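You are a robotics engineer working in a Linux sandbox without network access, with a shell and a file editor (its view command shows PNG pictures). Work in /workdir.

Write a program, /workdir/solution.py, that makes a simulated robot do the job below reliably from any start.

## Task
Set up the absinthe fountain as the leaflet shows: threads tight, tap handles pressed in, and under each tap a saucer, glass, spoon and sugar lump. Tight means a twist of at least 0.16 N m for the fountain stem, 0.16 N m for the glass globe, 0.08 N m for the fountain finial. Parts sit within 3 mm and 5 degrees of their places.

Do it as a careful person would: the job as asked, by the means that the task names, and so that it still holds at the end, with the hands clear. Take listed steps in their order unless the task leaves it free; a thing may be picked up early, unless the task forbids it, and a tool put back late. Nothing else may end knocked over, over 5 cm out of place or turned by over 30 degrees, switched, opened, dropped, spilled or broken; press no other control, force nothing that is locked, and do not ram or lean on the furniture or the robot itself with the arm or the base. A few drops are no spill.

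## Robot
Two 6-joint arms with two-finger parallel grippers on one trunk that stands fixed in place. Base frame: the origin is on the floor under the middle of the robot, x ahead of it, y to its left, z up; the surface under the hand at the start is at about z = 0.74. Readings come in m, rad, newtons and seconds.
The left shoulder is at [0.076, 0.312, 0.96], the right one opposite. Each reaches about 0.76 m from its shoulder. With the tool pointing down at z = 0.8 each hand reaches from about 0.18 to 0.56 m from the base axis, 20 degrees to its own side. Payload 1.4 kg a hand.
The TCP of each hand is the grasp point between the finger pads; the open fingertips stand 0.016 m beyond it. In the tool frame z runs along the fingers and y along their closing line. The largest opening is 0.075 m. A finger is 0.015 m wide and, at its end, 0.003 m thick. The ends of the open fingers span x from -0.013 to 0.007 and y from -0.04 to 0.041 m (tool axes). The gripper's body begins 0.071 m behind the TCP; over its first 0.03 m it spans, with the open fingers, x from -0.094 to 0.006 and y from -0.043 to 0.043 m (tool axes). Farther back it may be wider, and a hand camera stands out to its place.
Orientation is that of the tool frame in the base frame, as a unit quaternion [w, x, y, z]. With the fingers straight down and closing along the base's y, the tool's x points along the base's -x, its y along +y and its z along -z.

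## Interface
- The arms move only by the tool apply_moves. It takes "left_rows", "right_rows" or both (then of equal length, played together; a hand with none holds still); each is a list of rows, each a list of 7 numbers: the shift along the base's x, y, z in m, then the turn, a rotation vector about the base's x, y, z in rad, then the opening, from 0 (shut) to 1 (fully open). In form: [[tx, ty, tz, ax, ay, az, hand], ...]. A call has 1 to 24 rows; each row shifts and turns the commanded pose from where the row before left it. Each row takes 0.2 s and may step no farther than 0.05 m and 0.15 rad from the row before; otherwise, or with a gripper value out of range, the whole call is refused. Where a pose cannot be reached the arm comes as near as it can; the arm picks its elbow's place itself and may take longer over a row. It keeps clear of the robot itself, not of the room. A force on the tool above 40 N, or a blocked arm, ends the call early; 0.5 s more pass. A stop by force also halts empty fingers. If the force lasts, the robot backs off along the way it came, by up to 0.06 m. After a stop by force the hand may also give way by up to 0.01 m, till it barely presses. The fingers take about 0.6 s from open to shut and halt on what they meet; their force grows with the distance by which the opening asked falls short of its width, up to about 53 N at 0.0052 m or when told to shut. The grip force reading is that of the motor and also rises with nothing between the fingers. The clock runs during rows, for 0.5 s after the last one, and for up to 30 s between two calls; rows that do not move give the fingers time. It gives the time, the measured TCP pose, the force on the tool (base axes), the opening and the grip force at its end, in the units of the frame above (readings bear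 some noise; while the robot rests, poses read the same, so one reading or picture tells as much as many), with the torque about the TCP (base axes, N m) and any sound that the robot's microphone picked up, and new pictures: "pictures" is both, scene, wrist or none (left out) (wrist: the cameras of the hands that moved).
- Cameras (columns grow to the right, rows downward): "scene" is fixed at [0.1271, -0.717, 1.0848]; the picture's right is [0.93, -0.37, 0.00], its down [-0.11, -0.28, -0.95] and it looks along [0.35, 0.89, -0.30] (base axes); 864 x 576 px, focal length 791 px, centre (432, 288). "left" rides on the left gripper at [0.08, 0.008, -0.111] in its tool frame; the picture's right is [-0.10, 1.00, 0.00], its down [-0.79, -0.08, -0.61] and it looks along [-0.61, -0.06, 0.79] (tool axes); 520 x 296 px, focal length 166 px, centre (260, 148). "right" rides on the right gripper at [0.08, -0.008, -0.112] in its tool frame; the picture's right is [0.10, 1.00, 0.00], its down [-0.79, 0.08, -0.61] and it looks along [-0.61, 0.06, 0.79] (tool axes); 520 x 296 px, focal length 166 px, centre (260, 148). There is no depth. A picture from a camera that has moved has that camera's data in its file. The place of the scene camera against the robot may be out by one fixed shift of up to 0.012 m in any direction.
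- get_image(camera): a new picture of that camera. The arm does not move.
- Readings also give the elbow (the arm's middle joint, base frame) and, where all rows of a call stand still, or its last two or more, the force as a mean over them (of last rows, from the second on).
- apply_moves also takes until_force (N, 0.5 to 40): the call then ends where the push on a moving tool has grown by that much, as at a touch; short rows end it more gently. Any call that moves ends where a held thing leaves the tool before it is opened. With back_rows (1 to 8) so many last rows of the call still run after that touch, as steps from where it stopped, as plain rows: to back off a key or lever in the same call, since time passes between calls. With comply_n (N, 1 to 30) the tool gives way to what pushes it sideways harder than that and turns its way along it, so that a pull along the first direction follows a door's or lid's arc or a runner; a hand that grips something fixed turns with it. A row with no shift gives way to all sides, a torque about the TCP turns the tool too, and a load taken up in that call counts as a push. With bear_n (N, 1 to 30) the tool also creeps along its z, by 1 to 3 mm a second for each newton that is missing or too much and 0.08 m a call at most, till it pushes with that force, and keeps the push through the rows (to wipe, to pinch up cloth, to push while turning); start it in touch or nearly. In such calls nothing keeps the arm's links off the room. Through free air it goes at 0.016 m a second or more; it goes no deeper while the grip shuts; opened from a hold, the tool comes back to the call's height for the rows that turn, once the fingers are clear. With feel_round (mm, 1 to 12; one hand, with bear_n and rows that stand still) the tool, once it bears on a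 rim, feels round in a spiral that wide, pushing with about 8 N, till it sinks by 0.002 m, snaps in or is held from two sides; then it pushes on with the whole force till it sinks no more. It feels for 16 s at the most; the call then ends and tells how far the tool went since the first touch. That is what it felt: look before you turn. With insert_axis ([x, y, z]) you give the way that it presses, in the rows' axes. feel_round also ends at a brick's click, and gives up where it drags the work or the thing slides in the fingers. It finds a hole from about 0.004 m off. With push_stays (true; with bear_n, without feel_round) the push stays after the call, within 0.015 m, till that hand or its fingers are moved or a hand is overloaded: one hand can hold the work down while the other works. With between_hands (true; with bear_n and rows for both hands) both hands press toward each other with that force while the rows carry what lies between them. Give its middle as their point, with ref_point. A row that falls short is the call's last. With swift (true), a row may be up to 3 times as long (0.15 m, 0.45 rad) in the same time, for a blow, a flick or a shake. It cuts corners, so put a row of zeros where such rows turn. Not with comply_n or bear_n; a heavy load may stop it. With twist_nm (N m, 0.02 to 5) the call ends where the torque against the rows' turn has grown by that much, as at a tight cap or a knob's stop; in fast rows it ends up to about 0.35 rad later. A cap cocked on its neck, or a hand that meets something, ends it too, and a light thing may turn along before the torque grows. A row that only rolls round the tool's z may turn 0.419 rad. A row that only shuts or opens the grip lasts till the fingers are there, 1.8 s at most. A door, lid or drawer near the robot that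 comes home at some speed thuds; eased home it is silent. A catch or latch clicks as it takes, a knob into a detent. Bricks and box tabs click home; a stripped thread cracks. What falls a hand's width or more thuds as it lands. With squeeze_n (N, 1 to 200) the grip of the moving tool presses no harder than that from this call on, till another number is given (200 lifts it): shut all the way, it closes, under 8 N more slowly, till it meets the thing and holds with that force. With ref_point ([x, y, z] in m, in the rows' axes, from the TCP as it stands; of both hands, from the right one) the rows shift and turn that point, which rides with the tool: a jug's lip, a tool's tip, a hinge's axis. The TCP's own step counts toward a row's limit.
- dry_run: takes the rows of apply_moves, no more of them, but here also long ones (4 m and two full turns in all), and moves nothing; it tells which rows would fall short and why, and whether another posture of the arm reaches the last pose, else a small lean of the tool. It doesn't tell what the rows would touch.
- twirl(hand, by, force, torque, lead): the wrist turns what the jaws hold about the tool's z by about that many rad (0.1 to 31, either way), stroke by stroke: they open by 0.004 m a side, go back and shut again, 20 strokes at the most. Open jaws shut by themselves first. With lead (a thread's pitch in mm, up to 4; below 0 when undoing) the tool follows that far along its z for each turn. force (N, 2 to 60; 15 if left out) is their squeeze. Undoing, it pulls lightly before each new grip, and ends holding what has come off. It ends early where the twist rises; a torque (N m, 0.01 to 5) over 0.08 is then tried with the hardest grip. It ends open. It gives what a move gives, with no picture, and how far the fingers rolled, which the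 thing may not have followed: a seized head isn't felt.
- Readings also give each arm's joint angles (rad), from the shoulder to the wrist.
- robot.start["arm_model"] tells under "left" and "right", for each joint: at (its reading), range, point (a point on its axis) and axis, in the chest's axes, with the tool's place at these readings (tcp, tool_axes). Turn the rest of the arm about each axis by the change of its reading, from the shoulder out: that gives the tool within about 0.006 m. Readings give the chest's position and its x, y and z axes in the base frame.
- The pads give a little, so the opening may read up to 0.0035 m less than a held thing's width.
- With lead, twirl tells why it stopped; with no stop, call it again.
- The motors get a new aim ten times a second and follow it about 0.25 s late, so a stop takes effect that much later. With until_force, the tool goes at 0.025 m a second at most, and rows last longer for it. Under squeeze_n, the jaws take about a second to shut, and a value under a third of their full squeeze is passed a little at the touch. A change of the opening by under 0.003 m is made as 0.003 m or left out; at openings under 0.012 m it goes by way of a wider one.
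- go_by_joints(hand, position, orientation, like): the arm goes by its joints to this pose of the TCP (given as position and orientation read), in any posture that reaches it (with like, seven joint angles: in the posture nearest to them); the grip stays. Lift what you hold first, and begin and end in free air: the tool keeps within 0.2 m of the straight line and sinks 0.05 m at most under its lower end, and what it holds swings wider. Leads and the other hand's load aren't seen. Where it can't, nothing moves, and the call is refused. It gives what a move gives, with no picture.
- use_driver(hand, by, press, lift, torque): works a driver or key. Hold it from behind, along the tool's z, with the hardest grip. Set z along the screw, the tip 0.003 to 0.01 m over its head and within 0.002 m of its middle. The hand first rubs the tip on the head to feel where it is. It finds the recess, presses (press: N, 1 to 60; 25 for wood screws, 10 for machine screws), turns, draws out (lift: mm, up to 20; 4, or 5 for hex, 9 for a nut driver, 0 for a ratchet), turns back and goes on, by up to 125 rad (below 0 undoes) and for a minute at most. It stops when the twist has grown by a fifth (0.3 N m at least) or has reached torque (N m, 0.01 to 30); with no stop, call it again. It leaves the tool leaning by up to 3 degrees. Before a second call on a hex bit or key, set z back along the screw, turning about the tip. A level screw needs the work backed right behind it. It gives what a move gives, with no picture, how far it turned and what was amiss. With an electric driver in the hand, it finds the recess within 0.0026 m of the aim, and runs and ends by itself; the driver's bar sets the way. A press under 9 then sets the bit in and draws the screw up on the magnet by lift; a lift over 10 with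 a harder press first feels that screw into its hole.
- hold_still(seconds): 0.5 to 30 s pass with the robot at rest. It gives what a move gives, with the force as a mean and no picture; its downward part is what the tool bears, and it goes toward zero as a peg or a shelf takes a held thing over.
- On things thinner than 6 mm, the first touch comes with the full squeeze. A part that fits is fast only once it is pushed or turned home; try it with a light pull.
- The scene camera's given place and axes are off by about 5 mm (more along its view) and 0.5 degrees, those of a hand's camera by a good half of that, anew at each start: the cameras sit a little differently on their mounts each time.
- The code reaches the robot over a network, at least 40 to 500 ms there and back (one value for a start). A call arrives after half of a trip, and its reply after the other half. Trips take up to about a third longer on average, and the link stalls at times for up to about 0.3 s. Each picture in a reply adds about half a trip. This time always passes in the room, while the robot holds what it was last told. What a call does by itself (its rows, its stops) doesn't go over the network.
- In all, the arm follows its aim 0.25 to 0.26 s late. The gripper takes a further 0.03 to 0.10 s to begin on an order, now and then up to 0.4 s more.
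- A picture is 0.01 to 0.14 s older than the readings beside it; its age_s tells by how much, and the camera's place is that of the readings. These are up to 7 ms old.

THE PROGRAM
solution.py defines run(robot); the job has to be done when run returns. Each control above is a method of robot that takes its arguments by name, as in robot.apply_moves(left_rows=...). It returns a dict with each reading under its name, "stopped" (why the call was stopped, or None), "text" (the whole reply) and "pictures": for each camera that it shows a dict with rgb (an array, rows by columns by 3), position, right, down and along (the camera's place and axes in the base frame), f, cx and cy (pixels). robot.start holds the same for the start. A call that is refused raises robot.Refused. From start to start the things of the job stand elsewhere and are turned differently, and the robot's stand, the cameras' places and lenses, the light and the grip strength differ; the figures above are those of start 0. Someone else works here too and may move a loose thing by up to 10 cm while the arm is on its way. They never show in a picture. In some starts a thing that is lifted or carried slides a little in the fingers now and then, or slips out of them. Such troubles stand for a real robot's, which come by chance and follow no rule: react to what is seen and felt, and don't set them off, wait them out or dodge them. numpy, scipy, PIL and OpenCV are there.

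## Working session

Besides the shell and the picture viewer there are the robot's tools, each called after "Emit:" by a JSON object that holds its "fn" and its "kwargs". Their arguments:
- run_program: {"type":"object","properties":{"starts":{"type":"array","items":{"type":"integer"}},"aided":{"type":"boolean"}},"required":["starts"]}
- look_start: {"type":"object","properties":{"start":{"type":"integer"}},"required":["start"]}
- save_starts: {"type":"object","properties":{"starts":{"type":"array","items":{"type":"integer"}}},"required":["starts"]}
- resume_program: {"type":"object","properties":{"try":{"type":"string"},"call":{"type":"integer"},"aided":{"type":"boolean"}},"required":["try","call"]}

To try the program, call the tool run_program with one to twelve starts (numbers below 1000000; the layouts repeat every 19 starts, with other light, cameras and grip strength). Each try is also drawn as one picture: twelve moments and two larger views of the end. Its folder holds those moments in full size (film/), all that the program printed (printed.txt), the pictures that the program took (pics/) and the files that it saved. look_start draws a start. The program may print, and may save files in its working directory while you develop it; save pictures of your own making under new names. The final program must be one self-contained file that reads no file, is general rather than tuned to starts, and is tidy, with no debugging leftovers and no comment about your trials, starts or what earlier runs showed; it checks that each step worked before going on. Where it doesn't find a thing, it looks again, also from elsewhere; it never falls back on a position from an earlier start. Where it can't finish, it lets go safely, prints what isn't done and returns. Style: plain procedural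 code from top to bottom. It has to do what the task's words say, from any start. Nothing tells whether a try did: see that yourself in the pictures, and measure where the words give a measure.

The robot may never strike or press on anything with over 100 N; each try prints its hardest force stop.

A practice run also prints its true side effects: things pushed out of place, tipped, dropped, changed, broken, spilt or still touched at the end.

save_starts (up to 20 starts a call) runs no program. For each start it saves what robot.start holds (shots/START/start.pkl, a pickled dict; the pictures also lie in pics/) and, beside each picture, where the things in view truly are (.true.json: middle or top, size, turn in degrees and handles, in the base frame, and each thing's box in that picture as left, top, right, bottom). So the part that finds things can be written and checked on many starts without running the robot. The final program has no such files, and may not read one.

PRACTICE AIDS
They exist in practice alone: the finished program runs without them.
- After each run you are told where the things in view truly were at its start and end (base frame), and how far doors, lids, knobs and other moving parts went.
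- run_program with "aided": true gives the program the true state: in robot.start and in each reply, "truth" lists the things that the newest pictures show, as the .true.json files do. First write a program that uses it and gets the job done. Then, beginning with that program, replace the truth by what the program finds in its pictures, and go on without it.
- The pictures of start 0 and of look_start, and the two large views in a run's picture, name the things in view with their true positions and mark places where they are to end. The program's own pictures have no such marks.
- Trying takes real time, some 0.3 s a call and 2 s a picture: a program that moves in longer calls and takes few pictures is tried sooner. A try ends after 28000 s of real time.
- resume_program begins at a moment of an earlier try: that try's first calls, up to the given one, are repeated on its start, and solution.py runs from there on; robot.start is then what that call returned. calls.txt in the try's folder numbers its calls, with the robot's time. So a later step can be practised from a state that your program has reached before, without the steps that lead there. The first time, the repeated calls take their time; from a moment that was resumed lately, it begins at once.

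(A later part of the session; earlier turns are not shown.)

```bash
cd /workdir; cat src/arm.py src/calib.py src/plan.py
```

```text
STIFFNESS = np.array([80.0, 80.0, 80.0, 10.0, 10.0, 10.0])
STICTION = np.array([2.5, 3.5, 3.5, 3.5, 3.0, 2.5]) * 1e-3
LINK_MASSES = [(1, 1.47, (0, 0, 0.132)), (2, 0.98, (0.12, 0, 0.054)), (3, 0.47, (0.06, 0, 0)),
               (4, 0.4, (0, 0, 0)), (5, 0.7, (-0.035, 0, -0.09))]
MAX_GAP = 0.075

S = Bag(robot=None, now=None, aim={}, gap={}, held={}, offset={}, flex={}, mount={}, things={}, views=[], fields={}, grips={})


class Trouble(Exception):
    """A step did not go as planned and has to be tried again."""


def jacobian(hand, q, point=None):
    """Turn (first three rows) and shift of a point riding on the tool, for each joint."""
    frames, s = links(hand, q), SIDE[hand]
    point = frames[5][..., :3, 3] if point is None else point
    axes = np.stack([k * f[..., :3, i] for f, i, k in zip(frames, (2, 1, 1, 1, 2, 2), (-s, 1, 1, 1, s, -s))], -2)
    origins = np.stack([frames[k][..., :3, 3] for k in (0, 1, 2, 3, 4, 4)], -2)
    return np.swapaxes(np.concatenate([axes, np.cross(axes, point[..., None, :] - origins)], -1), -1, -2)


def own_torque(hand, q):
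    frames, torque = links(hand, q), np.zeros(np.shape(q))
    for k, mass, centre in LINK_MASSES:
        torque[..., :k + 1] -= 9.81 * mass * jacobian(hand, q, carry(frames[k], np.array(centre, float)))[..., 5, :k + 1]
    return torque


def load_torque(hand, q):
    held = S.held[hand]
    if held is None:
        return np.zeros(np.shape(q))
    return -9.81 * held.mass * jacobian(hand, q, carry(fk(hand, q) @ held.in_hand, held.shape.weight_at))[..., 5, :]


def bend(hand, q):
    """What the true joint angles have beyond the read ones."""
    return S.offset[hand] + S.flex[hand] * (own_torque(hand, q) + load_torque(hand, q))


def read_joints(hand):
    q = np.array(S.now[hand + "_joint angles"])[JOINTS]
    J = jacobian(hand, q)[3:]
    return q + J.T @ np.linalg.solve(J @ J.T + 0.05 * np.eye(3), S.now[hand + "_position"] - fk(hand, q)[:3, 3])


def joints(hand):
    q = read_joints(hand)
    return q + bend(hand, q)


def tool(hand):
    return fk(hand, joints(hand))


def gap(hand):
    return S.now[hand + "_finger_gap"]


def call(name, **arguments):
    S.now = getattr(S.robot, name)(**arguments)
    return S.now


def motor_aim(hand, q):
    """The joint command that holds the true joint angles q against the load."""
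    read = q - bend(hand, q)
    return read - load_torque(hand, read) / STIFFNESS


def rows_to(hand, aims, gaps):
    T = np.concatenate([S.aim[hand][None], fk(hand, np.clip(aims, Q_LOW + 0.02, Q_HIGH - 0.02))])
    turns = rotvec(T[1:, :3, :3] @ np.swapaxes(T[:-1, :3, :3], 1, 2))
    return np.c_[np.diff(T[:, :3, 3], axis=0), turns, np.clip(np.broadcast_to(gaps, len(turns)) / MAX_GAP, 0, 1)], T[1:]


def send(hand, aims, gaps=None, **options):
    """Plays a list of joint commands, one for each row; tells why it stopped early, if it did."""
    gaps = S.gap[hand] if gaps is None else np.asarray(gaps, float)
    rows, poses = rows_to(hand, np.atleast_2d(aims), gaps)
    call("apply_moves", **{hand + "_rows": rows.tolist()}, pictures="none", **options)
    S.aim[hand], S.gap[hand] = poses[-1], float(np.ravel(gaps)[-1])
    if S.now["stopped"] or "short" in S.now["text"]:
        S.aim[hand] = fk(hand, read_joints(hand))
        return S.now["stopped"] or "fell short"
    return None


def aimed(hand):
    return ik(hand, S.aim[hand])[0]


def follow(hand, path, speed=1.0, **options):
    """Moves through true joint angles, easing in and out; speed 1 is about 0.17 m a second."""
    path = np.concatenate([aimed(hand)[None], motor_aim(hand, np.atleast_2d(path))])
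    fine = np.concatenate([np.linspace(a, b, 12, endpoint=False) for a, b in zip(path, path[1:])] + [path[-1:]])
    T = fk(hand, fine)
    turn = np.linalg.norm(rotvec(T[1:, :3, :3] @ np.swapaxes(T[:-1, :3, :3], 1, 2)), axis=1)
    cost = np.maximum(np.linalg.norm(np.diff(T[:, :3, 3], axis=0), axis=1) / 0.034, turn / 0.135)
    far = np.r_[0, np.cumsum(np.maximum(cost, np.abs(np.diff(fine, axis=0)).max(1) / 0.16) + 1e-9)] / speed
    legs = int(np.ceil(far[-1] / 21))
    for leg in range(legs):
        count = int(np.ceil(far[-1] / legs)) + 2
        pace = np.minimum(1, np.minimum(np.arange(1, count + 1), np.arange(count, 0, -1)) / 2.5)
        at = (leg + np.cumsum(pace) / pace.sum()) * far[-1] / legs
        aims = np.stack([np.interp(at, far, fine[:, j]) for j in range(6)], 1)
        step = np.diff(np.r_[aimed(hand)[None], aims], axis=0)
        stopped = send(hand, aims + STICTION * np.tanh(np.cumsum(step[::-1], 0)[::-1] / 0.004) * (speed < 0.6), **options)
        if stopped:
            return stopped
    return None
CAMERA_AXES = [[-0.0976, 0.9952, 0.0], [-0.7868, -0.0772, -0.6123], [-0.6094, -0.0598, 0.7906]]
CAMERA_PLACE = (0.080, 0.0079, -0.1115)
USUAL_FLEX = rad([0.0, 0.042, 0.025, 0.32, 0.62, 0.35])


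def nominal_mount(hand):
    s = SIDE[hand]
    u, _, vt = np.linalg.svd(np.array(CAMERA_AXES).T * [[s, 1, 1], [1, s, s], [s, 1, 1]])
    return pose(u @ vt, np.multiply(CAMERA_PLACE, (1, s, 1)))


def snap(hand):
    """A new picture of a hand's camera, with all that is needed to place it."""
    picture = S.robot.get_image(camera=hand)["pictures"][hand]
    q = read_joints(hand)
    view = Bag(hand=hand, rgb=np.asarray(picture["rgb"], np.uint8), f=picture["f"], read=q, gap=gap(hand),
               centre=np.array([picture["cx"], picture["cy"]]) - 0.5, torque=own_torque(hand, q) + load_torque(hand, q),
               time=S.now["clock"], gaps={h: gap(h) for h in HANDS}, facing=read_joints(other(hand)))
    view.facing_torque = own_torque(other(hand), view.facing) + load_torque(other(hand), view.facing)
    place_view(view)
    prepare(view)
    S.views.append(view)
    return view


def place_view(view, play=0.0):
    view.q = view.read + S.offset[view.hand] + S.flex[view.hand] * view.torque + play
    view.tool = fk(view.hand, view.q)
    view.pose = view.tool @ S.mount[view.hand]
    partner = other(view.hand)
    q = view.facing + S.offset[partner] + S.flex[partner] * view.facing_torque
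    view.tools = {view.hand: view.tool, partner: fk(partner, q)}
    view.arm = np.c_[arm_balls(partner, q, 0), RADII][np.r_[:ARM_COUNT, -7:0]]


def project(view, points):
    """Pixels and depths of points in the base frame."""
    local = (points - view.pose[:3, 3]) @ view.pose[:3, :3]
    return local[..., :2] / np.maximum(local[..., 2:], 1e-3) * view.f + view.centre, local[..., 2]


def camera_rays(view, pixels):
    return unit(np.concatenate([(pixels - view.centre) / view.f, np.ones(np.shape(pixels)[:-1] + (1,))], -1))


def describe(view):
    grey = (255 * (cv2.cvtColor(view.rgb, cv2.COLOR_RGB2GRAY) / 255) ** 0.7).astype(np.uint8)
    sift = cv2.SIFT_create(900, contrastThreshold=0.015, enable_precise_upscale=True)
    spots, looks = sift.detectAndCompute(grey, cv2.erode(1 - view.mask, np.ones((9, 9))))
    view.spots = camera_rays(view, np.array([k.pt for k in spots]))
    view.sizes = np.array([k.size for k in spots])
    view.looks = np.sqrt(looks / looks.sum(1, keepdims=True))


def match_views(views):
    """Pairs of like spots, as rows of view, spot, view, spot."""
    pairs = []
    for i, a in enumerate(views):
        for j, b in enumerate(views[:i]):
            likeness = a.looks @ b.looks.T
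            best = likeness.argmax(1)
            top = np.partition(likeness, -2, 1)[:, -2:]
            ia = np.nonzero((1 - top[:, 1] < 0.62 * (1 - top[:, 0])) & (likeness.argmax(0)[best] == np.arange(len(best))))[0]
            pairs.append(np.c_[np.full(len(ia), i), ia, np.full(len(ia), j), best[ia]])
    return np.concatenate(pairs)


def ray_miss(a, b, base):
    return (np.cross(a, b) * base).sum(1) / np.sqrt((np.cross(base, a) ** 2 + np.cross(base, b) ** 2).sum(1) + 1e-7)


def calibrate(views, pairs, mount_terms=None):
    """Finds joint offsets, joint flex and camera mounts that make the rays of matched spots meet."""
    count = len(views)
    first = np.cumsum([0] + [len(v.spots) for v in views])
    spots, sizes = np.concatenate([v.spots for v in views]), np.concatenate([v.sizes for v in views])
    ia, ib = first[pairs[:, 0]] + pairs[:, 1], first[pairs[:, 2]] + pairs[:, 3]
    uses = np.bincount(np.r_[ia, ib])
    noise = (0.25 + 0.035 * (sizes[ia] + sizes[ib])) / views[0].f * np.sqrt(spots[ia, 2] * spots[ib, 2])
    spread = np.r_[np.tile(np.r_[rad([2.0, 0.3, 0.3, 3, 3, 3]), 0.2 * USUAL_FLEX + 1e-6, [rad(0.3)] * 3, 0.003, 0.003, 0.005], 2),
                   np.tile(rad([0.04, 0.04, 0.05, 0.08, 0.08, 0.08]), count)]
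    x = np.zeros(len(spread))
    for k, hand in enumerate(HANDS):
        change = inv(nominal_mount(hand)) @ S.mount[hand]
        x[18 * k:18 * k + 18] = np.r_[S.offset[hand], S.flex[hand] - USUAL_FLEX, rotvec(change[:3, :3]), change[:3, 3]]
    for tolerance in [40, 30, 20, 15, 10, 7, 5, 4, 3, 2, 2, 2, 2, 2, 0]:
        for k, hand in enumerate(HANDS):
            own = x[18 * k:18 * k + 18]
            S.offset[hand], S.flex[hand] = own[:6].copy(), USUAL_FLEX + own[6:12]
            S.mount[hand] = nominal_mount(hand) @ pose(rot(own[12:15]), own[15:])
        chain = np.zeros((count, 6, len(x)))
        for i, v in enumerate(views):
            place_view(v, x[36 + 6 * i:42 + 6 * i])
            J, k = jacobian(v.hand, v.q, v.pose[:3, 3]), 18 * HANDS.index(v.hand)
            chain[i, :, k:k + 18] = np.c_[J, J * v.torque, np.kron(np.eye(2), v.pose[:3, :3])]
            chain[i, :, 36 + 6 * i:42 + 6 * i] = J
        poses = np.array([v.pose for v in views])
        a = np.einsum("nij,nj->ni", poses[pairs[:, 0], :3, :3], spots[ia])
        b = np.einsum("nij,nj->ni", poses[pairs[:, 2], :3, :3], spots[ib])
        base = poses[pairs[:, 0], :3, 3] - poses[pairs[:, 2], :3, 3]
        miss = ray_miss(a, b, base)
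        if tolerance == 0:
            break
        shifts = np.stack([ray_miss(a, b, base + 1e-6 * e) - miss for e in np.eye(3)], 1) * 1e6
        turns_a = np.stack([ray_miss(a + 1e-6 * np.cross(e, a), b, base) - miss for e in np.eye(3)], 1) * 1e6
        turns_b = -turns_a - np.cross(base, shifts)
        weight = 1 / (1 + (miss / noise / tolerance) ** 2) / noise / np.sqrt((uses[ia] + uses[ib]) / 2) / max(1, tolerance / 6)
        columns = np.c_[6 * pairs[:, :1] + np.arange(6), 6 * pairs[:, 2:3] + np.arange(6)]
        J = sparse.csr_matrix(((np.c_[turns_a, shifts, turns_b, -shifts] * weight[:, None]).ravel(), columns.ravel(),
                               12 * np.arange(len(miss) + 1)), shape=(len(miss), 6 * count))
        chain = chain.reshape(6 * count, -1)
        H = chain.T @ (J.T @ J).toarray() @ chain + np.diag(spread ** -2.0)
        g = chain.T @ (J.T @ (miss * weight)) + x / spread ** 2
        for k, hand in enumerate(HANDS):
            if mount_terms:
                span = slice(18 * k + 12, 18 * k + 18)
                information, measured = mount_terms[hand]
                H[span, span] += information
                g[span] += information @ (x[span] - measured)
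        x -= np.linalg.solve(H, g)
    S.calibration = Bag(x=x, doubt=np.linalg.inv(H)[:36, :36])
    return np.abs(miss) < 2.5 * noise
FINGER_LAYERS = [(14.5, -9, 3), (10.5, -12, 4), (6, -16, 5), (0.5, -21, 6.5), (-6, -27, 8.5), (-14, -35, 11),
                 (-24, -44, 14), (-36, -58, 18), (-50, -90, 24), (-62, -94, 24)]
FINGER_BALLS = np.array([(x, thick / 2, z, thick / 2) for z, back, thick in FINGER_LAYERS
                         for x in np.linspace(6 - thick / 2, back + thick / 2, 5 if z > -45 else 7)]) / 1000
PALM_BALLS = np.array([(x, y, -82, 17) for x in (-9, -32, -56, -79) for y in (-32, -11, 11, 32)]
                      + [(-44, 0, z, 35) for z in (-110, -135, -160)] + [(-82, 0, -105, 19)]
                      + [(x, 0, -120, 10) for x in (-4, 10, 24, 38, 52, 66)]) / 1000
ARM_BALLS = [(1, [(0, 0, z, 0.045) for z in (0.08, 0.14, 0.2)] + [(0, 0, UPPER, 0.058)]),
             (2, [(x, 0, FORE_Z, 0.043) for x in (0.05, 0.1, 0.15, 0.2)] + [(FORE_X, 0, FORE_Z, 0.047)]),
             (3, [(0.035, 0, 0.02, 0.044), (WRIST, 0, 0.058, 0.047), (WRIST, 0, 0.005, 0.046)])]
ARM_COUNT = sum(len(balls) for _, balls in ARM_BALLS)
HAND_RADII = np.r_[FINGER_BALLS[:, 3], FINGER_BALLS[:, 3], PALM_BALLS[:, 3], 0.023]
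RADII = np.r_[[ball[3] for _, balls in ARM_BALLS for ball in balls], HAND_RADII]
JOINT_REACH = np.array([0.55, 0.6, 0.45, 0.28, 0.2, 0.13])


def hand_balls(hand, opening):
    """The middles of balls that fill the gripper and its camera, in the tool frame."""
    finger = FINGER_BALLS[:, :3] + np.multiply.outer(opening, EY / 2)[..., None, :]
    body = np.r_[PALM_BALLS[:, :3], [(0.088, 0.008 * SIDE[hand], -0.121)]]
    return np.concatenate([finger, finger * (1, -1, 1), np.broadcast_to(body, finger.shape[:-2] + body.shape)], -2)


def arm_balls(hand, q, opening):
    frames = links(hand, q)
    return np.concatenate([carry(frames[k], np.array(b)[:, :3]) for k, b in ARM_BALLS] + [carry(frames[5], hand_balls(hand, opening))], -2)


def other(hand):
    return HANDS[hand == "left"]


def world_pose(thing):
    return thing.pose if thing.hand is None else tool(thing.hand) @ thing.in_hand


def room_for(points, radii, skip=(), cap=0.03):
    """Least distance from each row of balls to the things in the room."""
    flat, sizes = points.reshape(-1, 3), np.broadcast_to(radii, points.shape[:-1]).ravel()
    least = np.full(len(flat), cap)
    low, high = flat.T - sizes - cap, flat.T + sizes + cap
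    lowest, highest = low.min(1), high.max(1)
    for name, thing in S.things.items():
        if name in skip:
            continue
        corners = carry(thing.pose, thing.shape.corners)
        a, b = corners.min(0), corners.max(0)
        if (a < highest).all() and (b > lowest).all():
            near = np.nonzero((low[2] < b[2]) & (high[1] > a[1]) & (low[1] < b[1]) & (high[0] > a[0]) & (low[0] < b[0]) & (high[2] > a[2]))[0]
            local = (flat[near] - thing.pose[:3, 3]) @ thing.pose[:3, :3]
            least[near] = np.minimum(least[near], pieces_distance(thing.shape.pieces, local) - sizes[near])
    return least.reshape(points.shape[:-1]).min(-1)


def room_between(points, radii, others):
    """Least distance from each row of balls to the balls of the other arm."""
    flat = points.reshape(-1, 3)
    least = np.full(len(flat), np.inf)
    near = np.nonzero(((flat > others.min(0) - 0.15) & (flat < others.max(0) + 0.15)).all(1))[0]
    for some in np.array_split(near, len(near) // 8000 + 1):
        square = (flat[some] ** 2).sum(1) + (others ** 2).sum(1)[:, None] - 2 * others @ flat[some].T
        least[some] = (np.sqrt(np.maximum(square, 0)) - RADII[:, None]).min(0)
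    return (least.reshape(points.shape[:-1]) - radii).min(-1)


def clearance(hand, q, opening=None, skip=(), load=True, partner=True):
    """Room left round an arm and what it holds, for each row of true joint angles."""
    q, held = np.atleast_2d(q), S.held[hand]
    points = arm_balls(hand, q, S.gap[hand] if opening is None else opening)
    skip = tuple(skip) + ((held.name,) if held else ())
    x, y, z = np.moveaxis(points[:, ARM_COUNT:], -1, 0)
    body = np.minimum(np.hypot(x - 0.06, y - 0.3 * SIDE[hand]) - 0.05, x - np.where(z < 0.87, 0.14, 0.09))
    result = np.minimum(room_for(points, RADII, skip), (body - HAND_RADII).min(1))
    cargo = carry(fk(hand, q) @ held.in_hand, held.shape.skin) if held and load else None
    if cargo is not None:
        result = np.minimum(result, np.minimum(room_for(cargo, 0.0, skip), cargo[..., 0].min(1) - 0.14))
    if partner:
        others = arm_balls(other(hand), joints(other(hand)), S.gap[other(hand)])
        result = np.minimum(result, room_between(points, RADII, others))
        if cargo is not None:
            result = np.minimum(result, room_between(cargo[:, ::3], 0.002, others))
    return result


def solve(hand, T):
    """True joint angles for true tool poses, with the room that the limits leave (below 0: out of reach)."""
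    q, inside = ik(hand, T)
    stretch = np.where(inside < np.minimum(q - Q_LOW, Q_HIGH - q).min(-1), inside, 1.0)
    read = q - S.offset[hand]
    return q, np.minimum(np.minimum(read - Q_LOW, Q_HIGH - read).min(-1) - 0.03, np.minimum(stretch, q[..., 2] - 0.36))


def between(a, b, step=0.012):
    return np.linspace(a, b, int(np.abs(b - a) @ JOINT_REACH / step) + 2)


def route(hand, goal, margin=0.02, skip=()):
    """A path of joint angles from where the arm is to the goal that keeps clear of everything known."""
    start = joints(hand)
    ends = fk(hand, np.array([start, goal]))[:, :3, 3]
    tight = np.minimum(clearance(hand, [start, goal], skip=skip) - 0.002, margin)

    def free(a, b):
        line = between(a, b)
        for q in (line[len(line) // 8::4], line):
            away = norm(fk(hand, q)[:, None, :3, 3] - ends, axis=-1) + 0.05 * np.abs(q[:, None] - [start, goal]).max(-1)
            if (clearance(hand, q, skip=skip) < np.minimum((tight + 0.15 * away).min(1), margin)).any():
                return False
        return True

    if free(start, goal):
        return np.array([goal])
    trees = [[(start, None)], [(goal, None)]]
    for turn in range(500):
        grown, facing = trees[turn % 2], trees[1 - turn % 2]
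        seed = grown[rng.integers(len(grown))][0] if turn % 4 < 2 or turn < 12 else (start + goal) / 2
        T = fk(hand, seed)
        scatter = rng.choice([0.3, 1.0, 2.0])
        shift = rng.normal(size=3) * 0.03 * scatter + rng.uniform(0, 0.1) * EZ - rng.uniform(0, 0.08) * T[:3, 2]
        q, inside = solve(hand, pose(rot(rng.normal(size=3) * 0.15 * scatter) @ T[:3, :3], T[:3, 3] + shift))
        if inside < 0 or clearance(hand, q, skip=skip)[0] < min(tight.min() + 0.003, margin):
            continue
        nearest = min(grown, key=lambda node: np.abs(node[0] - q) @ JOINT_REACH)
        if not free(nearest[0], q):
            continue
        grown.append((q, nearest))
        for link in sorted(facing, key=lambda node: np.abs(node[0] - q) @ JOINT_REACH)[:2]:
            if free(q, link[0]):
                halves = [[], []]
                for half, node in zip(halves, (grown[-1], link) if turn % 2 == 0 else (link, grown[-1])):
                    while node:
                        half.append(node[0])
                        node = node[1]
                path = halves[0][::-1] + halves[1]
                for i in range(len(path) - 2, 0, -1):
                    if free(path[i - 1], path[i + 1]):
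                        del path[i]
                return np.array(path[1:])
    raise Trouble(f"no clear way for the {hand} arm")


def travel(hand, goal, speed=1.0, margin=0.02, skip=()):
    """Moves by a clear route to true joint angles."""
    stopped = follow(hand, route(hand, goal, margin, skip), speed)
    if stopped and norm(tool(hand)[:3, 3] - fk(hand, goal)[:3, 3]) > 0.02:
        raise Trouble(f"the {hand} arm was held up: {stopped}")


def shifted(T, shifts):
    return pose(T[:3, :3], T[:3, 3] + shifts)


def way_out(hand, T, opening, loaded=False, skip=()):
    """The best short straight way by which the tool, or what it holds, gets clear from a tight place.

    It gives the shifts along that way and a cost, or None.
    """
    back = -T[:3, 2]
    ways = [unit(back + k * up()) * length for k in (0, 0.5, 1.5, 50) for length in (0.03, 0.055)]
    ways += [unit(back + k * T[:3, 0]) * 0.04 for k in (-0.7, 0.7)]
    if loaded:
        ways = ways[2:8] + [length * (axis_turn(2, a) @ unit((1, 0, rise))) for a in np.arange(12) * np.pi / 6
                            for rise, length in ((0.08, 0.06), (0.3, 0.1), (1, 0.06))]
    share = np.array([0.06, 0.15, 0.3, 0.45, 0.6, 0.8, 1])
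    shifts = np.array(ways)[:, None] * share[:, None] + loaded * 0.002 * up()
    first = clearance(hand, solve(hand, T)[0], opening, skip, partner=False)[0]
    q, reach = solve(hand, shifted(T, shifts))
    for some in np.split(np.arange(len(ways)), [6] if loaded else []):
        some = some[reach[some].min(1) > 0]
        if len(some):
            room = clearance(hand, q[some].reshape(-1, 6), opening, skip, partner=False).reshape(len(some), -1)
            cost = 60 * (0.02 - np.minimum(room[:, -1], 0.02)) + 100 * (0.008 - np.minimum(room, 0.008)).mean(1) + 3 * norm(shifts[some, -1], axis=1)
            cost[(room.min(1) < min(first - 0.001, 0.002)) | (room[:, -1] < 0.006)] = np.inf
            if cost.min() < (1.0 if loaded and some[0] < 6 else np.inf):
                return Bag(shifts=shifts[some[cost.argmin()]], cost=cost.min())
    return None


def add_thing(name, form, place):
    S.things[name] = Bag(name=name, kind=name.rstrip(" 12"), shape=form, pose=place, hand=None, in_hand=None, grip=None, since=0.0,
                         mass=getattr(form, "mass", 0.0), done=False)
    return S.things[name]


def hand_mask(view):
    """Where the hand hides the room in its own camera's picture."""
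    mask = np.zeros(view.rgb.shape[:2], np.uint8)
    pixels, depth = project(view, carry(view.tool, hand_balls(view.hand, view.gap)[:-7]))
    for (u, v), d, r in zip(pixels, depth, HAND_RADII):
        cv2.circle(mask, (int(u), int(v)), int((r + 0.002) / d * view.f * 1.1), 1, -1)
    return mask
```

```bash
cd /workdir; cat src/sight.py src/find.py
```

```text
THIRDS = np.full(3, 1 / 3, np.float32)


def ramp(x, low, high):
    return np.clip((x - low) / (high - low), 0, 1)


def lookup(image, pixels):
    pixels = np.float32(pixels)
    return cv2.remap(image, pixels[..., 0], pixels[..., 1], cv2.INTER_LINEAR, borderMode=cv2.BORDER_REPLICATE)


def tints(view, rgb):
    """Warmth and yellow-green of colours, whatever their brightness and the camera's cast."""
    red, green, blue = (rgb[..., k] * view.balance[k] for k in range(3))
    total = red + green + blue + 30
    return (red - blue) / total, (green - (red + blue) / 2) / total, total / 3 - 10


def likeness(view, rgb, material):
    """How well colours suit a material, from 0 to 1."""
    warm, green, light = tints(view, rgb)
    if material == GOLD:
        return np.maximum(ramp(warm, 0.08, 0.2) * ramp(green, -0.002, 0.025), ramp(light, 190, 220) * ramp(green, 0.008, 0.025))
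    if material == WOOD:
        return ramp(warm, 0.07, 0.14) * ramp(green, 0.025, 0.005) * ramp(green, -0.1, -0.06)
    if material == RED:
        return ramp(green, -0.06, -0.12) * ramp(warm, 0.08, 0.18)
    if material == BLUE:
        return ramp(warm, -0.08, -0.18)
    if material == BLACK:
        return ramp(light, 0.8 * view.level, 0.5 * view.level)
    return ramp(light, 1.2 * view.level, 1.8 * view.level) * ramp(np.abs(warm), 0.14, 0.08)


def prepare(view):
    """Measures a picture's colour cast, the brightness of its greys and its grain."""
    rgb = np.float32(view.rgb[::3, ::3]).reshape(-1, 3)
    light = rgb.mean(1)
    grey = rgb[(np.ptp(rgb, axis=1) < 0.35 * light) & (light > 25) & (light < 235)]
    ratio = np.median(grey / grey.mean(1, keepdims=True), 0) if len(grey) > 100 else np.ones(3)
    view.mask, view.balance = hand_mask(view), np.float32(1 / ratio)
    view.level = float(np.clip(np.percentile(light, 45), 45, 110))
    view.grain = float(np.median(np.abs(np.diff(np.float32(view.rgb[::4, :, 1]), 2, axis=1)))) / 1.65 + 0.5


def place_in(view, thing):
    return thing.pose if thing.hand is None else view.tools[thing.hand] @ thing.in_hand


def behind_hand(view, points):
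    return lookup(view.mask, project(view, np.atleast_2d(points))[0][None])[0] > 0


def screens_before(view, centre, size, skip=()):
    """The pieces of the hands and the known things that may hide something round a point."""
    way = view.pose[:3, 3] - centre
    items = [(t.shape, place_in(view, t), 0.0006) for t in S.things.values() if t.name not in skip and t.since <= view.time]
    items += [(form, view.tools[hand] @ place, -0.0008) for hand in HANDS for form, place in hand_parts(view.gaps[hand])]
    screens = [screen for item in items for screen in opaque(*item)]
    frames, boxes = np.array([frame for _, frame, _ in screens]), np.array([piece.box for piece, _, _ in screens])
    share = np.linspace(0, 0.95, 20)[:, None]
    line = carry(inv(frames), centre + share * way)
    away = norm(np.maximum(np.maximum(boxes[:, :1] - line, line - boxes[:, 1:]), 0), axis=-1)
    return [screen for screen, near in zip(screens, (away < (1 - share.T) * size + norm(way) / 40).any(1)) if near]


def behind_arm(view, points):
    balls, rays = view.arm[:, :3] - view.pose[:3, 3], points - view.pose[:3, 3]
    along, length = balls @ rays.T, rays ** 2 @ np.ones(3)
    nearest = np.clip(along / length, 0, 1)
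    return (nearest * (nearest * length - 2 * along) < (view.arm[:, 3] ** 2 - balls ** 2 @ np.ones(3))[:, None]).any(0)


def in_picture(view, pixels, depth, border=3):
    return (depth > 0.02) & (np.abs(pixels[..., 0] - view.centre[0]) < view.centre[0] - border) & (
        np.abs(pixels[..., 1] - view.centre[1]) < view.centre[1] - border)


def edges_in(view, form, place, screens=(), most=200):
    """The edges of a shape that a picture should show."""
    points, normals, materials, outline = contour(form, place, view.pose[:3, 3])
    pixels, depth = project(view, points)
    kept = np.nonzero(in_picture(view, pixels, depth))[0]
    spacing = 1.6
    kept = kept[thinned(pixels[kept], spacing)]
    if len(kept) > 1.5 * most:
        kept = kept[thinned(pixels[kept], spacing * len(kept) / most / 1.2)]
    kept = kept[~blocked(opaque(form, place) + list(screens), points[kept], view.pose[:3, 3]) & ~behind_arm(view, points[kept])]
    across = unit((normals[kept] @ view.pose[:3, :3])[:, :2])
    return Bag(points=points[kept], normals=normals[kept], pixels=pixels[kept], depth=depth[kept], across=across,
               materials=materials[kept], outline=outline[kept])


def edge_profiles(view, edges, reach):
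    """How strongly the picture shows each edge at offsets across it, in half pixels from -reach to reach."""
    offsets = np.arange(-2 * reach - 3, 2 * reach + 4) / 2
    line = edges.pixels[:, None] + offsets[:, None] * edges.across[:, None]
    along = edges.across[:, None, ::-1] * (0.9, -0.9)
    image = view.rgb
    left, middle, right = (np.float32(lookup(image, line + k * along)) for k in (-1, 0, 1))
    colours = (left + middle + right) / 3
    step = colours[:, 4:-2] - colours[:, 2:-4]
    change = np.sqrt(np.maximum(3 * step ** 2 @ THIRDS - 2 * (step @ THIRDS) ** 2, 0))
    sideways = np.sqrt((right - left)[:, 3:-3] ** 2 @ THIRDS) / 1.8
    floor = view.grain + 0.045 * (colours[:, 3:-3] @ THIRDS + 20)
    strength = change ** 2 / (change ** 2 + floor ** 2 + 2 * sideways ** 2)
    cue = np.full(strength.shape, 0.3)
    for material in (GOLD, WOOD, RED, BLUE, WHITE):
        rows = (edges.materials == material) & edges.outline
        if rows.any():
            like = likeness(view, colours[rows], material)
            cue[rows] = np.clip(like[:, :-6] - like[:, 6:], -0.4, 1)
    return strength * (0.45 + 0.55 * cue), change


def peaks_of(strength, change):
    """Keeps the strengths only where the change is at its steepest, and tells the offsets of those places."""
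    before, here, after = change[:, :-2], change[:, 1:-1], change[:, 2:]
    shift = np.clip((after - before) / np.maximum(2 * (2 * here - before - after), 1e-6), -0.5, 0.5)
    offsets = (np.arange(here.shape[1]) - (here.shape[1] - 1) / 2 + shift) / 2
    return strength[:, 1:-1] * ((here >= before) & (here > after)) * np.sqrt(np.sqrt(here / (here.max(1, keepdims=True) + 1e-6))), offsets


def edge_slopes(view, edges, place):
    """Pixels that each edge moves across itself for a turn about, and a shift along, the shape's own axes."""
    R = view.pose[:3, :3]
    pull = np.c_[edges.across, -((edges.pixels - view.centre) / view.f * edges.across).sum(1)] @ R.T * (view.f / edges.depth)[:, None]
    return np.c_[np.cross(edges.points - place[:3, 3], pull) @ place[:3, :3], pull @ place[:3, :3]]


def fit(form, start, views, spread, skip=(), hand=None, ranges=(0.004, 0.002, 0.001, 0.0005, 0.0003)):
    """Fits a shape's place to the edges in pictures.

    The place is in the base frame, or in a hand's tool frame. Spread is the covariance of the start,
    as a turn and a shift in the shape's own axes.
    """
    place, prior = start.copy(), np.linalg.inv(spread)
    frames = [np.eye(4) if hand is None else view.tools[hand] for view in views]
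    screens = [screens_before(view, carry(frame @ start, form.centre), form.size + 0.01, skip) for view, frame in zip(views, frames)]
    for width in ranges:
        moved = inv(start) @ place
        H, g = prior.copy(), -prior @ np.r_[rotvec(moved[:3, :3]), moved[:3, 3]]
        support, counts = [], []
        for view, frame, before in zip(views, frames, screens):
            seen = frame @ place
            edges = edges_in(view, form, seen, before)
            counts.append(len(edges.points))
            support.append(0.0)
            if len(edges.points) < 8:
                continue
            scale = view.f / np.median(edges.depth)
            sigma = np.hypot(width * scale, 0.7)
            strength, offsets = peaks_of(*edge_profiles(view, edges, int(min(2.2 * sigma + 2, 24))))
            weights = strength * np.exp(-0.5 * (offsets / sigma) ** 2)
            best = np.arange(len(weights)), weights.argmax(1)
            weight, miss = weights[best] ** 2 / (weights.sum(1) + 0.05), offsets[best]
            support[-1] = (strength * np.exp(-0.5 * (offsets / np.hypot(0.8, 0.0005 * scale)) ** 2)).max(1).mean()
            J = np.c_[edge_slopes(view, edges, seen), edges.across]
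            weight = weight / (0.3 + 0.15 * sigma + 0.0002 * scale) ** 2 / max(3, len(weight) / 25)
            shaky = 0.15 if hand == view.hand else np.hypot(0.3, 0.0005 * scale)
            A, b = J.T @ (J * weight[:, None]) + np.diag([0] * 6 + [shaky ** -2] * 2), J.T @ (weight * miss)
            share = A[:6, 6:] @ np.linalg.inv(A[6:, 6:])
            H, g = H + A[:6, :6] - share @ A[6:, :6], g + b[:6] - share @ b[6:]
        step = np.linalg.solve(H, g)
        place = place @ pose(rot(step[:3]), step[3:])
    support, counts = np.array(support), np.array(counts)
    weights = np.sqrt(np.minimum(counts, 100)) * (counts >= 8)
    return Bag(place=place, spread=np.linalg.inv(H), support=float(support @ weights / (weights.sum() + 1e-9)), each=support, counts=counts)


def doubt(place, shift, lift, tilt, turn, up=EZ):
    """A covariance in a shape's own axes, from spreads (m, rad) across and about the upright."""
    axis = place[:3, :3].T @ up
    along = np.outer(axis, axis)
    result = np.zeros((6, 6))
    result[:3, :3] = turn ** 2 * along + tilt ** 2 * (np.eye(3) - along)
    result[3:, 3:] = lift ** 2 * along + shift ** 2 * (np.eye(3) - along)
    return result
PAINTED = {GOLD: GOLD, WOOD: WOOD, RED: RED, BLUE: BLUE, BLACK: BLACK, WHITE: WHITE, STEEL: WHITE}


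def on_table(x, y, yaw, rest):
    return S.table @ pose(axis_turn(2, yaw), np.stack(np.broadcast_arrays(x, y, 0), -1)) @ rest


def up():
    return S.table[:3, 2]


def middle(thing):
    return carry(world_pose(thing), thing.shape.centre)


def grid_over(low, high, step):
    return [np.arange(a, b + step / 2, step) for a, b in zip(low, high)]


def level_warp(view, image, xs, ys, height):
    """What a picture shows at the cells of a level grid over the table, and how far ahead these lie."""
    M = (inv(view.pose) @ S.table)[:3] @ np.array([[xs[1] - xs[0], 0, xs[0]], [0, ys[1] - ys[0], ys[0]], [0, 0, height], [0, 0, 1]])
    H = np.array([[view.f, 0, view.centre[0]], [0, view.f, view.centre[1]], [0, 0, 1]]) @ M
    depth = np.float32(M[2, 0] * np.arange(len(xs)) + M[2, 2]) + np.float32(M[2, 1] * np.arange(len(ys)))[:, None]
    return cv2.warpPerspective(image, H, (len(xs), len(ys)), flags=cv2.INTER_LINEAR | cv2.WARP_INVERSE_MAP), depth


def cover(mask, view, piece, place):
    pixels, depth = project(view, carry(place @ piece.place, piece.skin[::len(piece.skin) // 500 + 1, :3]))
    if (depth > 0.02).sum() > 3:
        outline = cv2.convexHull(np.int32(pixels[depth > 0.02].round()))
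        cv2.polylines(cv2.fillConvexPoly(mask, outline, 1), [outline], True, 1, 3)
    return mask


def open_view(view, paint=None, skip=()):
    """The pixels that show neither an arm nor a known thing of that paint."""
    mask = view.mask.copy()
    pixels, depth = project(view, view.arm[:, :3])
    for (u, v), d, r in zip(pixels[depth > 0.05], depth[depth > 0.05], view.arm[depth > 0.05, 3]):
        cv2.circle(mask, (int(u), int(v)), int(r / d * view.f), 1, -1)
    for thing in S.things.values():
        for piece in thing.shape.pieces:
            if thing.name not in skip and paint is not None and PAINTED.get(piece.material) == paint:
                cover(mask, view, piece, place_in(view, thing))
    return np.float32(mask == 0)


def paint_layers(views, paint, xs, ys, heights, skip):
    """For each height, how well the pictures agree that the cells of a grid have that paint."""
    sums = np.zeros((len(heights), len(ys), len(xs), 2), np.float32)
    leaflet = S.things.get("leaflet")
    board = inv(leaflet.pose @ leaflet.shape.pieces[0].place) @ S.table if leaflet else np.eye(4)
    behind = [board[0, 0] * xs + board[0, 1] * ys[:, None] + board[0, 2] * height + board[0, 3] > 0 for height in heights]
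    for view in views:
        free = open_view(view, paint, skip)
        screen = cover(np.zeros_like(free), view, leaflet.shape.pieces[0], leaflet.pose) if leaflet else 0 * free
        image = np.dstack([np.float32(likeness(view, np.float32(view.rgb), paint)) * free, free, screen])
        for total, height, far in zip(sums, heights, behind):
            seen, depth = level_warp(view, image, xs, ys, height)
            total += seen[..., :2] * ((depth > 0.04) * (1 - far * seen[..., 2]) / (depth * depth + 0.02))[..., None]
    return sums[..., 0] / (sums[..., 1] + 4)


def yaws_of(form, rest, step):
    upright = rest[2, 2] > 0.999
    if upright and form.folds == 0:
        return np.zeros(1)
    span = 2 * np.pi / (form.folds if upright else 1)
    return np.linspace(0, span, int(np.clip(span * form.size / step, 6, 72)), endpoint=False)


def best_cells(scores, yaws, xs, ys, rest, apart, count):
    """The places at the highest peaks of scores that are given for each yaw and cell."""
    top = scores.max(0)
    rows, columns = np.nonzero(top == ndimage.maximum_filter(top, 2 * int(apart / (xs[1] - xs[0])) + 1))
    found = []
    for k in np.argsort(-top[rows, columns])[:count]:
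        i, j = rows[k], columns[k]
        found.append((float(top[i, j]), on_table(xs[j], ys[i], yaws[scores[:, i, j].argmax()], rest)))
    return found


def paint_scan(form, rest, views, low, high, skip=()):
    """Likely places of a shape on the table, going by its colours."""
    cell = np.clip(form.size / 22, 0.003, 0.007)
    xs, ys = grid_over(low - form.size / 2, high + form.size / 2, cell)
    side = np.arange(-int(form.size / cell) - 4, int(form.size / cell) + 5) * cell
    flat = np.stack(np.meshgrid(side, side), -1).reshape(-1, 2)
    yaws = yaws_of(form, rest, 2.2 * cell)
    scores = np.zeros((len(yaws), len(ys), len(xs)), np.float32)
    heights = carry(rest, form.skin)[:, 2]
    shown = form.normals @ rest[2, :3] > -0.3
    paints = {PAINTED[m] for m in set(form.paints) if m in PAINTED and (form.paints == m).mean() > 0.03}
    for paint in paints:
        pieces = [p for p in form.pieces if PAINTED.get(p.material) == paint]
        own = shown & np.isin(form.paints, [p.material for p in pieces])
        levels = np.unique(np.round(np.percentile(heights[own], (15, 40, 65, 90)) / 0.003)) * 0.003
        away = np.array([pieces_distance(pieces, carry(inv(rest), np.c_[flat, np.full(len(flat), z)])) for z in levels])
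        inside, around = away < 0.53 * cell, (away > 1.3 * cell) & (away < 3.7 * cell)
        masks = np.float32(inside / inside.sum() - 0.8 * around / around.sum()).reshape(len(levels), len(side), -1)
        for layer, mask in zip(paint_layers(views, paint, xs, ys, levels, skip), masks):
            for score, yaw in zip(scores, yaws):
                turn = cv2.getRotationMatrix2D((len(side) // 2,) * 2, -np.degrees(yaw), 1)
                score += cv2.filter2D(layer, -1, cv2.warpAffine(mask, turn, mask.shape)) / len(paints)
    scores[:, :, (xs < low[0]) | (xs > high[0])] = -1
    scores[:, (ys < low[1]) | (ys > high[1])] = -1
    return best_cells(scores, yaws, xs, ys, rest, min(form.size / 2, 0.02), 5)


def edge_field(view):
    """For eight directions, how much more of an edge each pixel is near than its surroundings are; last, if it is in view."""
    if id(view) not in S.fields:
        image = cv2.GaussianBlur(np.float32(view.rgb), (0, 0), 0.6)
        gx, gy = cv2.Sobel(image, -1, 1, 0) / 8, cv2.Sobel(image, -1, 0, 1) / 8
        xx, yy, xy, light = (cv2.transform(x, THIRDS[None]) for x in (gx * gx, gy * gy, gx * gy, image))
        free, fields = open_view(view), []
        strength = free * (xx + yy) / (xx + yy + (0.5 * view.grain + 0.03 * (light + 20)) ** 2)
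        for angle in np.float32(np.arange(8) * np.pi / 4):
            along = np.square(np.square(0.5 + ((xx - yy) * np.cos(angle) + 2 * xy * np.sin(angle)) / (2 * (xx + yy) + 1e-6)))
            near = cv2.GaussianBlur(cv2.dilate(strength * along, np.ones((3, 3))), (0, 0), 1.05)
            fields.append(near - 0.8 * cv2.blur(near, (19, 19)))
        S.fields[id(view)] = view, np.int8(100 * free * np.array(fields + [free]))
    return S.fields[id(view)][1]


def edge_scan(form, rest, views, low, high, skip=()):
    """Likely places of a shape on the table, going by its edges."""
    step = np.clip(form.size / 10, 0.002, 0.004)
    xs, ys = grid_over(low, high, step)
    yaws = yaws_of(form, rest, 2.5 * step)
    scores, weights = np.zeros((2, len(yaws), len(ys), len(xs)), np.float32)
    tiles = [(rows, columns) for rows in np.array_split(np.arange(len(ys)), int(np.ptp(ys) / 0.075) + 1)
             for columns in np.array_split(np.arange(len(xs)), int(np.ptp(xs) / 0.075) + 1)]
    centres = [carry(on_table(xs[c].mean(), ys[r].mean(), 0, rest), form.centre) for r, c in tiles]
    chosen = [best_views(views, centre, 7) for centre in centres]
    for view in views:
        own = [tile for tile, some in zip(tiles, chosen) if any(v is view for v in some)]
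        for (rows, columns), k in product(own, range(len(yaws))):
            x, y = xs[columns], ys[rows]
            edges = edges_in(view, form, on_table(x.mean(), y.mean(), yaws[k], rest), most=40)
            if len(edges.points) > 8:
                shifts = np.stack(np.meshgrid(x - x.mean(), y - y.mean()), -1) @ S.table[:3, :2].T
                pixels = project(view, edges.points + shifts[:, :, None])[0]
                u, v = np.moveaxis(np.clip(np.rint(pixels), 0, 2 * view.centre).astype(int), -1, 0)
                turn = np.rint(np.arctan2(edges.across[:, 1], edges.across[:, 0]) * 8 / np.pi).astype(int) % 8
                scores[k][np.ix_(rows, columns)] += edge_field(view)[turn, v, u].sum(-1)
                weights[k][np.ix_(rows, columns)] += edge_field(view)[8, v, u].sum(-1)
    return best_cells(scores / (weights + 4000), yaws, xs, ys, rest, min(form.size / 2, 0.02), 5)


def best_views(views, point, count):
    """Near pictures that show a point from different sides."""
    shown = [v for v in views if in_picture(v, *project(v, point), 12) and not behind_hand(v, point)[0]]
    ways = np.array([v.pose[:3, 3] - point for v in shown]).reshape(-1, 3)
    cost, chosen = np.log(norm(ways, axis=1)), []
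    if "leaflet" in S.things and shown:
        cost += 2 * blocked(opaque(SHAPES["leaflet"], S.things["leaflet"].pose, -0.005), point + ways, point)
    for _ in range(min(count, len(shown))):
        k = cost.argmin()
        chosen.append(shown[k])
        cost += 0.4 * np.exp((unit(ways) @ unit(ways[k]) - 1) / 0.05)
        cost[k] = np.inf
    return chosen


def paint_agreement(form, place, views, skip=(), hand=None):
    """The share of a shape's visible skin that has the right colour in the pictures."""
    shares, weights = [0.5], [1e-3]
    for view in views:
        seen = place if hand is None else view.tools[hand] @ place
        points, eye = carry(seen, form.skin), view.pose[:3, 3]
        facing = (unit(eye - points) * (form.normals @ seen[:3, :3].T)).sum(1)
        kept = np.nonzero((facing > 0.4) & in_picture(view, *project(view, points)) & np.isin(form.paints, (GOLD, WOOD, RED, WHITE)))[0]
        kept = kept[::len(kept) // 120 + 1]
        screens = opaque(form, seen) + screens_before(view, carry(seen, form.centre), form.size, skip)
        kept = kept[~blocked(screens, points[kept], eye) & ~behind_arm(view, points[kept])]
        for material in set(form.paints[kept]):
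            own = kept[form.paints[kept] == material]
            shares.append(likeness(view, lookup(view.rgb, project(view, points[own])[0][None])[0].astype(np.float32), material).mean())
            weights.append(len(own))
    return np.average(shares, weights=weights)


def intrusion(form, place, skip):
    """How deep a shape at a place would lie in the known things."""
    points = carry(place, form.skin[::3])
    if any(t.shape is form and t.name not in skip and norm(middle(t) - carry(place, form.centre)) < 0.7 * form.size for t in S.things.values()):
        return form.size
    return max(-room_for(points, 0.0, skip), 0)


def confirm(form, start, views, skip=(), shift=0.008):
    """Fits a shape that rests on the table to the pictures, and scores how well it explains them."""
    views = best_views(views, carry(start, form.centre), 8)
    ranges = [r for r in (0.008, 0.006, 0.004, 0.003, 0.002) if r <= shift] + [0.001, 0.0005]
    result = fit(form, start, views, doubt(start, shift, 0.0015, 0.01 if (start[:3, 2] @ up()) > 0.99 else 0.03, 0.3, up()), skip, ranges=ranges)
    result.paint = paint_agreement(form, result.place, views, skip)
    result.score = result.support * (1 if GLASS in form.paints else 0.5 + result.paint) * ramp(intrusion(form, result.place, skip), 0.012, 0.005)
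    return result


def find_table(views):
    """Finds the table's outline in a picture from above that is put together from the views."""
    xs, ys = grid_over((0.05, -0.7), (0.98, 1.15), 0.004)
    layers = []
    for view in views:
        seen, depth = level_warp(view, np.dstack([np.log(view.rgb * view.balance + 10), open_view(view)]), xs, ys, 0)
        layers.append(np.where((seen[..., 3:] > 0.99) & (np.abs(depth[..., None] - 0.3) < 0.25), seen[..., :3], 9).astype(np.float16))
    layers = np.sort(layers, 0)
    top = np.float32(np.take_along_axis(layers, (layers < 9).sum(0, keepdims=True) // 2, 0)[0])
    change = top - np.median(top[(np.abs(ys + 0.1) < 0.2)][:, np.abs(xs - 0.5) < 0.2], (0, 1))
    like = np.float32(np.exp(-change.var(2) / 0.04 ** 2 - change.mean(2) ** 2 / 0.5 ** 2))
    beyond = (np.abs(np.stack(np.meshgrid(*grid_over(-TABLE_HALF - 0.12, TABLE_HALF + 0.12, 0.004)), -1)) - TABLE_HALF).max(-1)
    mask = np.float32(-np.sign(beyond) * (np.abs(beyond) < 0.018))
    yaws = rad(np.arange(-10, 10.1, 0.5))
    turns = [cv2.getRotationMatrix2D((mask.shape[1] / 2, mask.shape[0] / 2), -np.degrees(yaw), 1) for yaw in yaws]
    scores = np.array([cv2.filter2D(like, -1, cv2.warpAffine(mask, turn, mask.shape[::-1]), borderType=cv2.BORDER_CONSTANT) for turn in turns])
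    start = best_cells(scores, yaws, xs, ys, np.eye(4), 0.05, 1)[0][1]
    S.table = fit(TABLE, start, views, doubt(start, 0.01, 0.01, 0.02, 0.02), ranges=(0.01, 0.008, 0.006, 0.004, 0.003, 0.002, 0.001, 0.001)).place


def search(kind, views, low, high, skip=(), thorough=False):
    """The best fit of a kind of thing within a part of the table, or None."""
    form = SHAPES[kind]
    scan = edge_scan if thorough or kind in ("glass", "guard", "sugar", "globe") else paint_scan
    sought = BALL if kind == "globe" else form
    proposals = sorted((p for rest in sought.rests for p in scan(sought, rest, views, low, high, skip)), key=lambda p: -p[0])
    starts = [start for value, start in proposals if value > 0.5 * proposals[0][0] and intrusion(sought, start, skip) < 0.02][:4]
    results = sorted((confirm(sought, start, views, skip) for start in starts), key=lambda r: -r.score)
    if results and any(rest[2, 2] < 0.9 for rest in form.rests):
        spots = [carry(inv(S.table) @ r.place, sought.centre)[:2] for r in results[:1 + (sought is BALL)]]
        results = [] if sought is BALL else results
        for spot, rest in product(spots, form.rests):
            near = edge_scan(form, rest, views, spot - form.size / 4, spot + form.size / 4, skip)
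            results += [confirm(form, start, views, skip, 0.004) for value, start in near[:2] if value > 0.7 * near[0][0]]
    return max(results, key=lambda r: r.score, default=None)


def level_table():
    """Sets the table's plane by the heights at which the things on it are seen."""
    rows = []
    for thing in [t for t in S.things.values() if t.kind in ("plinth", "saucer", "lid", "dish", "holder", "rack", "washer stand", "bar stand", "guard")]:
        result = fit(thing.shape, thing.pose, best_views(S.views, middle(thing), 12), doubt(thing.pose, 0.004, 0.005, 0.01, 0.03, up()),
                     [thing.name], ranges=(0.003, 0.002, 0.001, 0.0005))
        x, y, z = carry(inv(S.table), result.place[:3, 3])
        rows.append(np.array([1, x, y, z]) / np.sqrt(result.spread[5, 5] + 0.0005 ** 2))
        print(thing.name, np.round([x, y, z * 1000, 1000 * np.sqrt(result.spread[5, 5]), result.support], 2)) if DEBUG else 0
    rows = np.r_[rows, np.diag([100, 200, 200, 0])]
    lift, along_x, along_y = np.linalg.lstsq(rows[:, :3], rows[:, 3])[0]
    moved = S.table @ pose(rot([along_y, -along_x, 0]), (0, 0, lift)) @ inv(S.table)
    S.table = moved @ S.table
    for thing in S.things.values():
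        thing.pose = moved @ thing.pose
```

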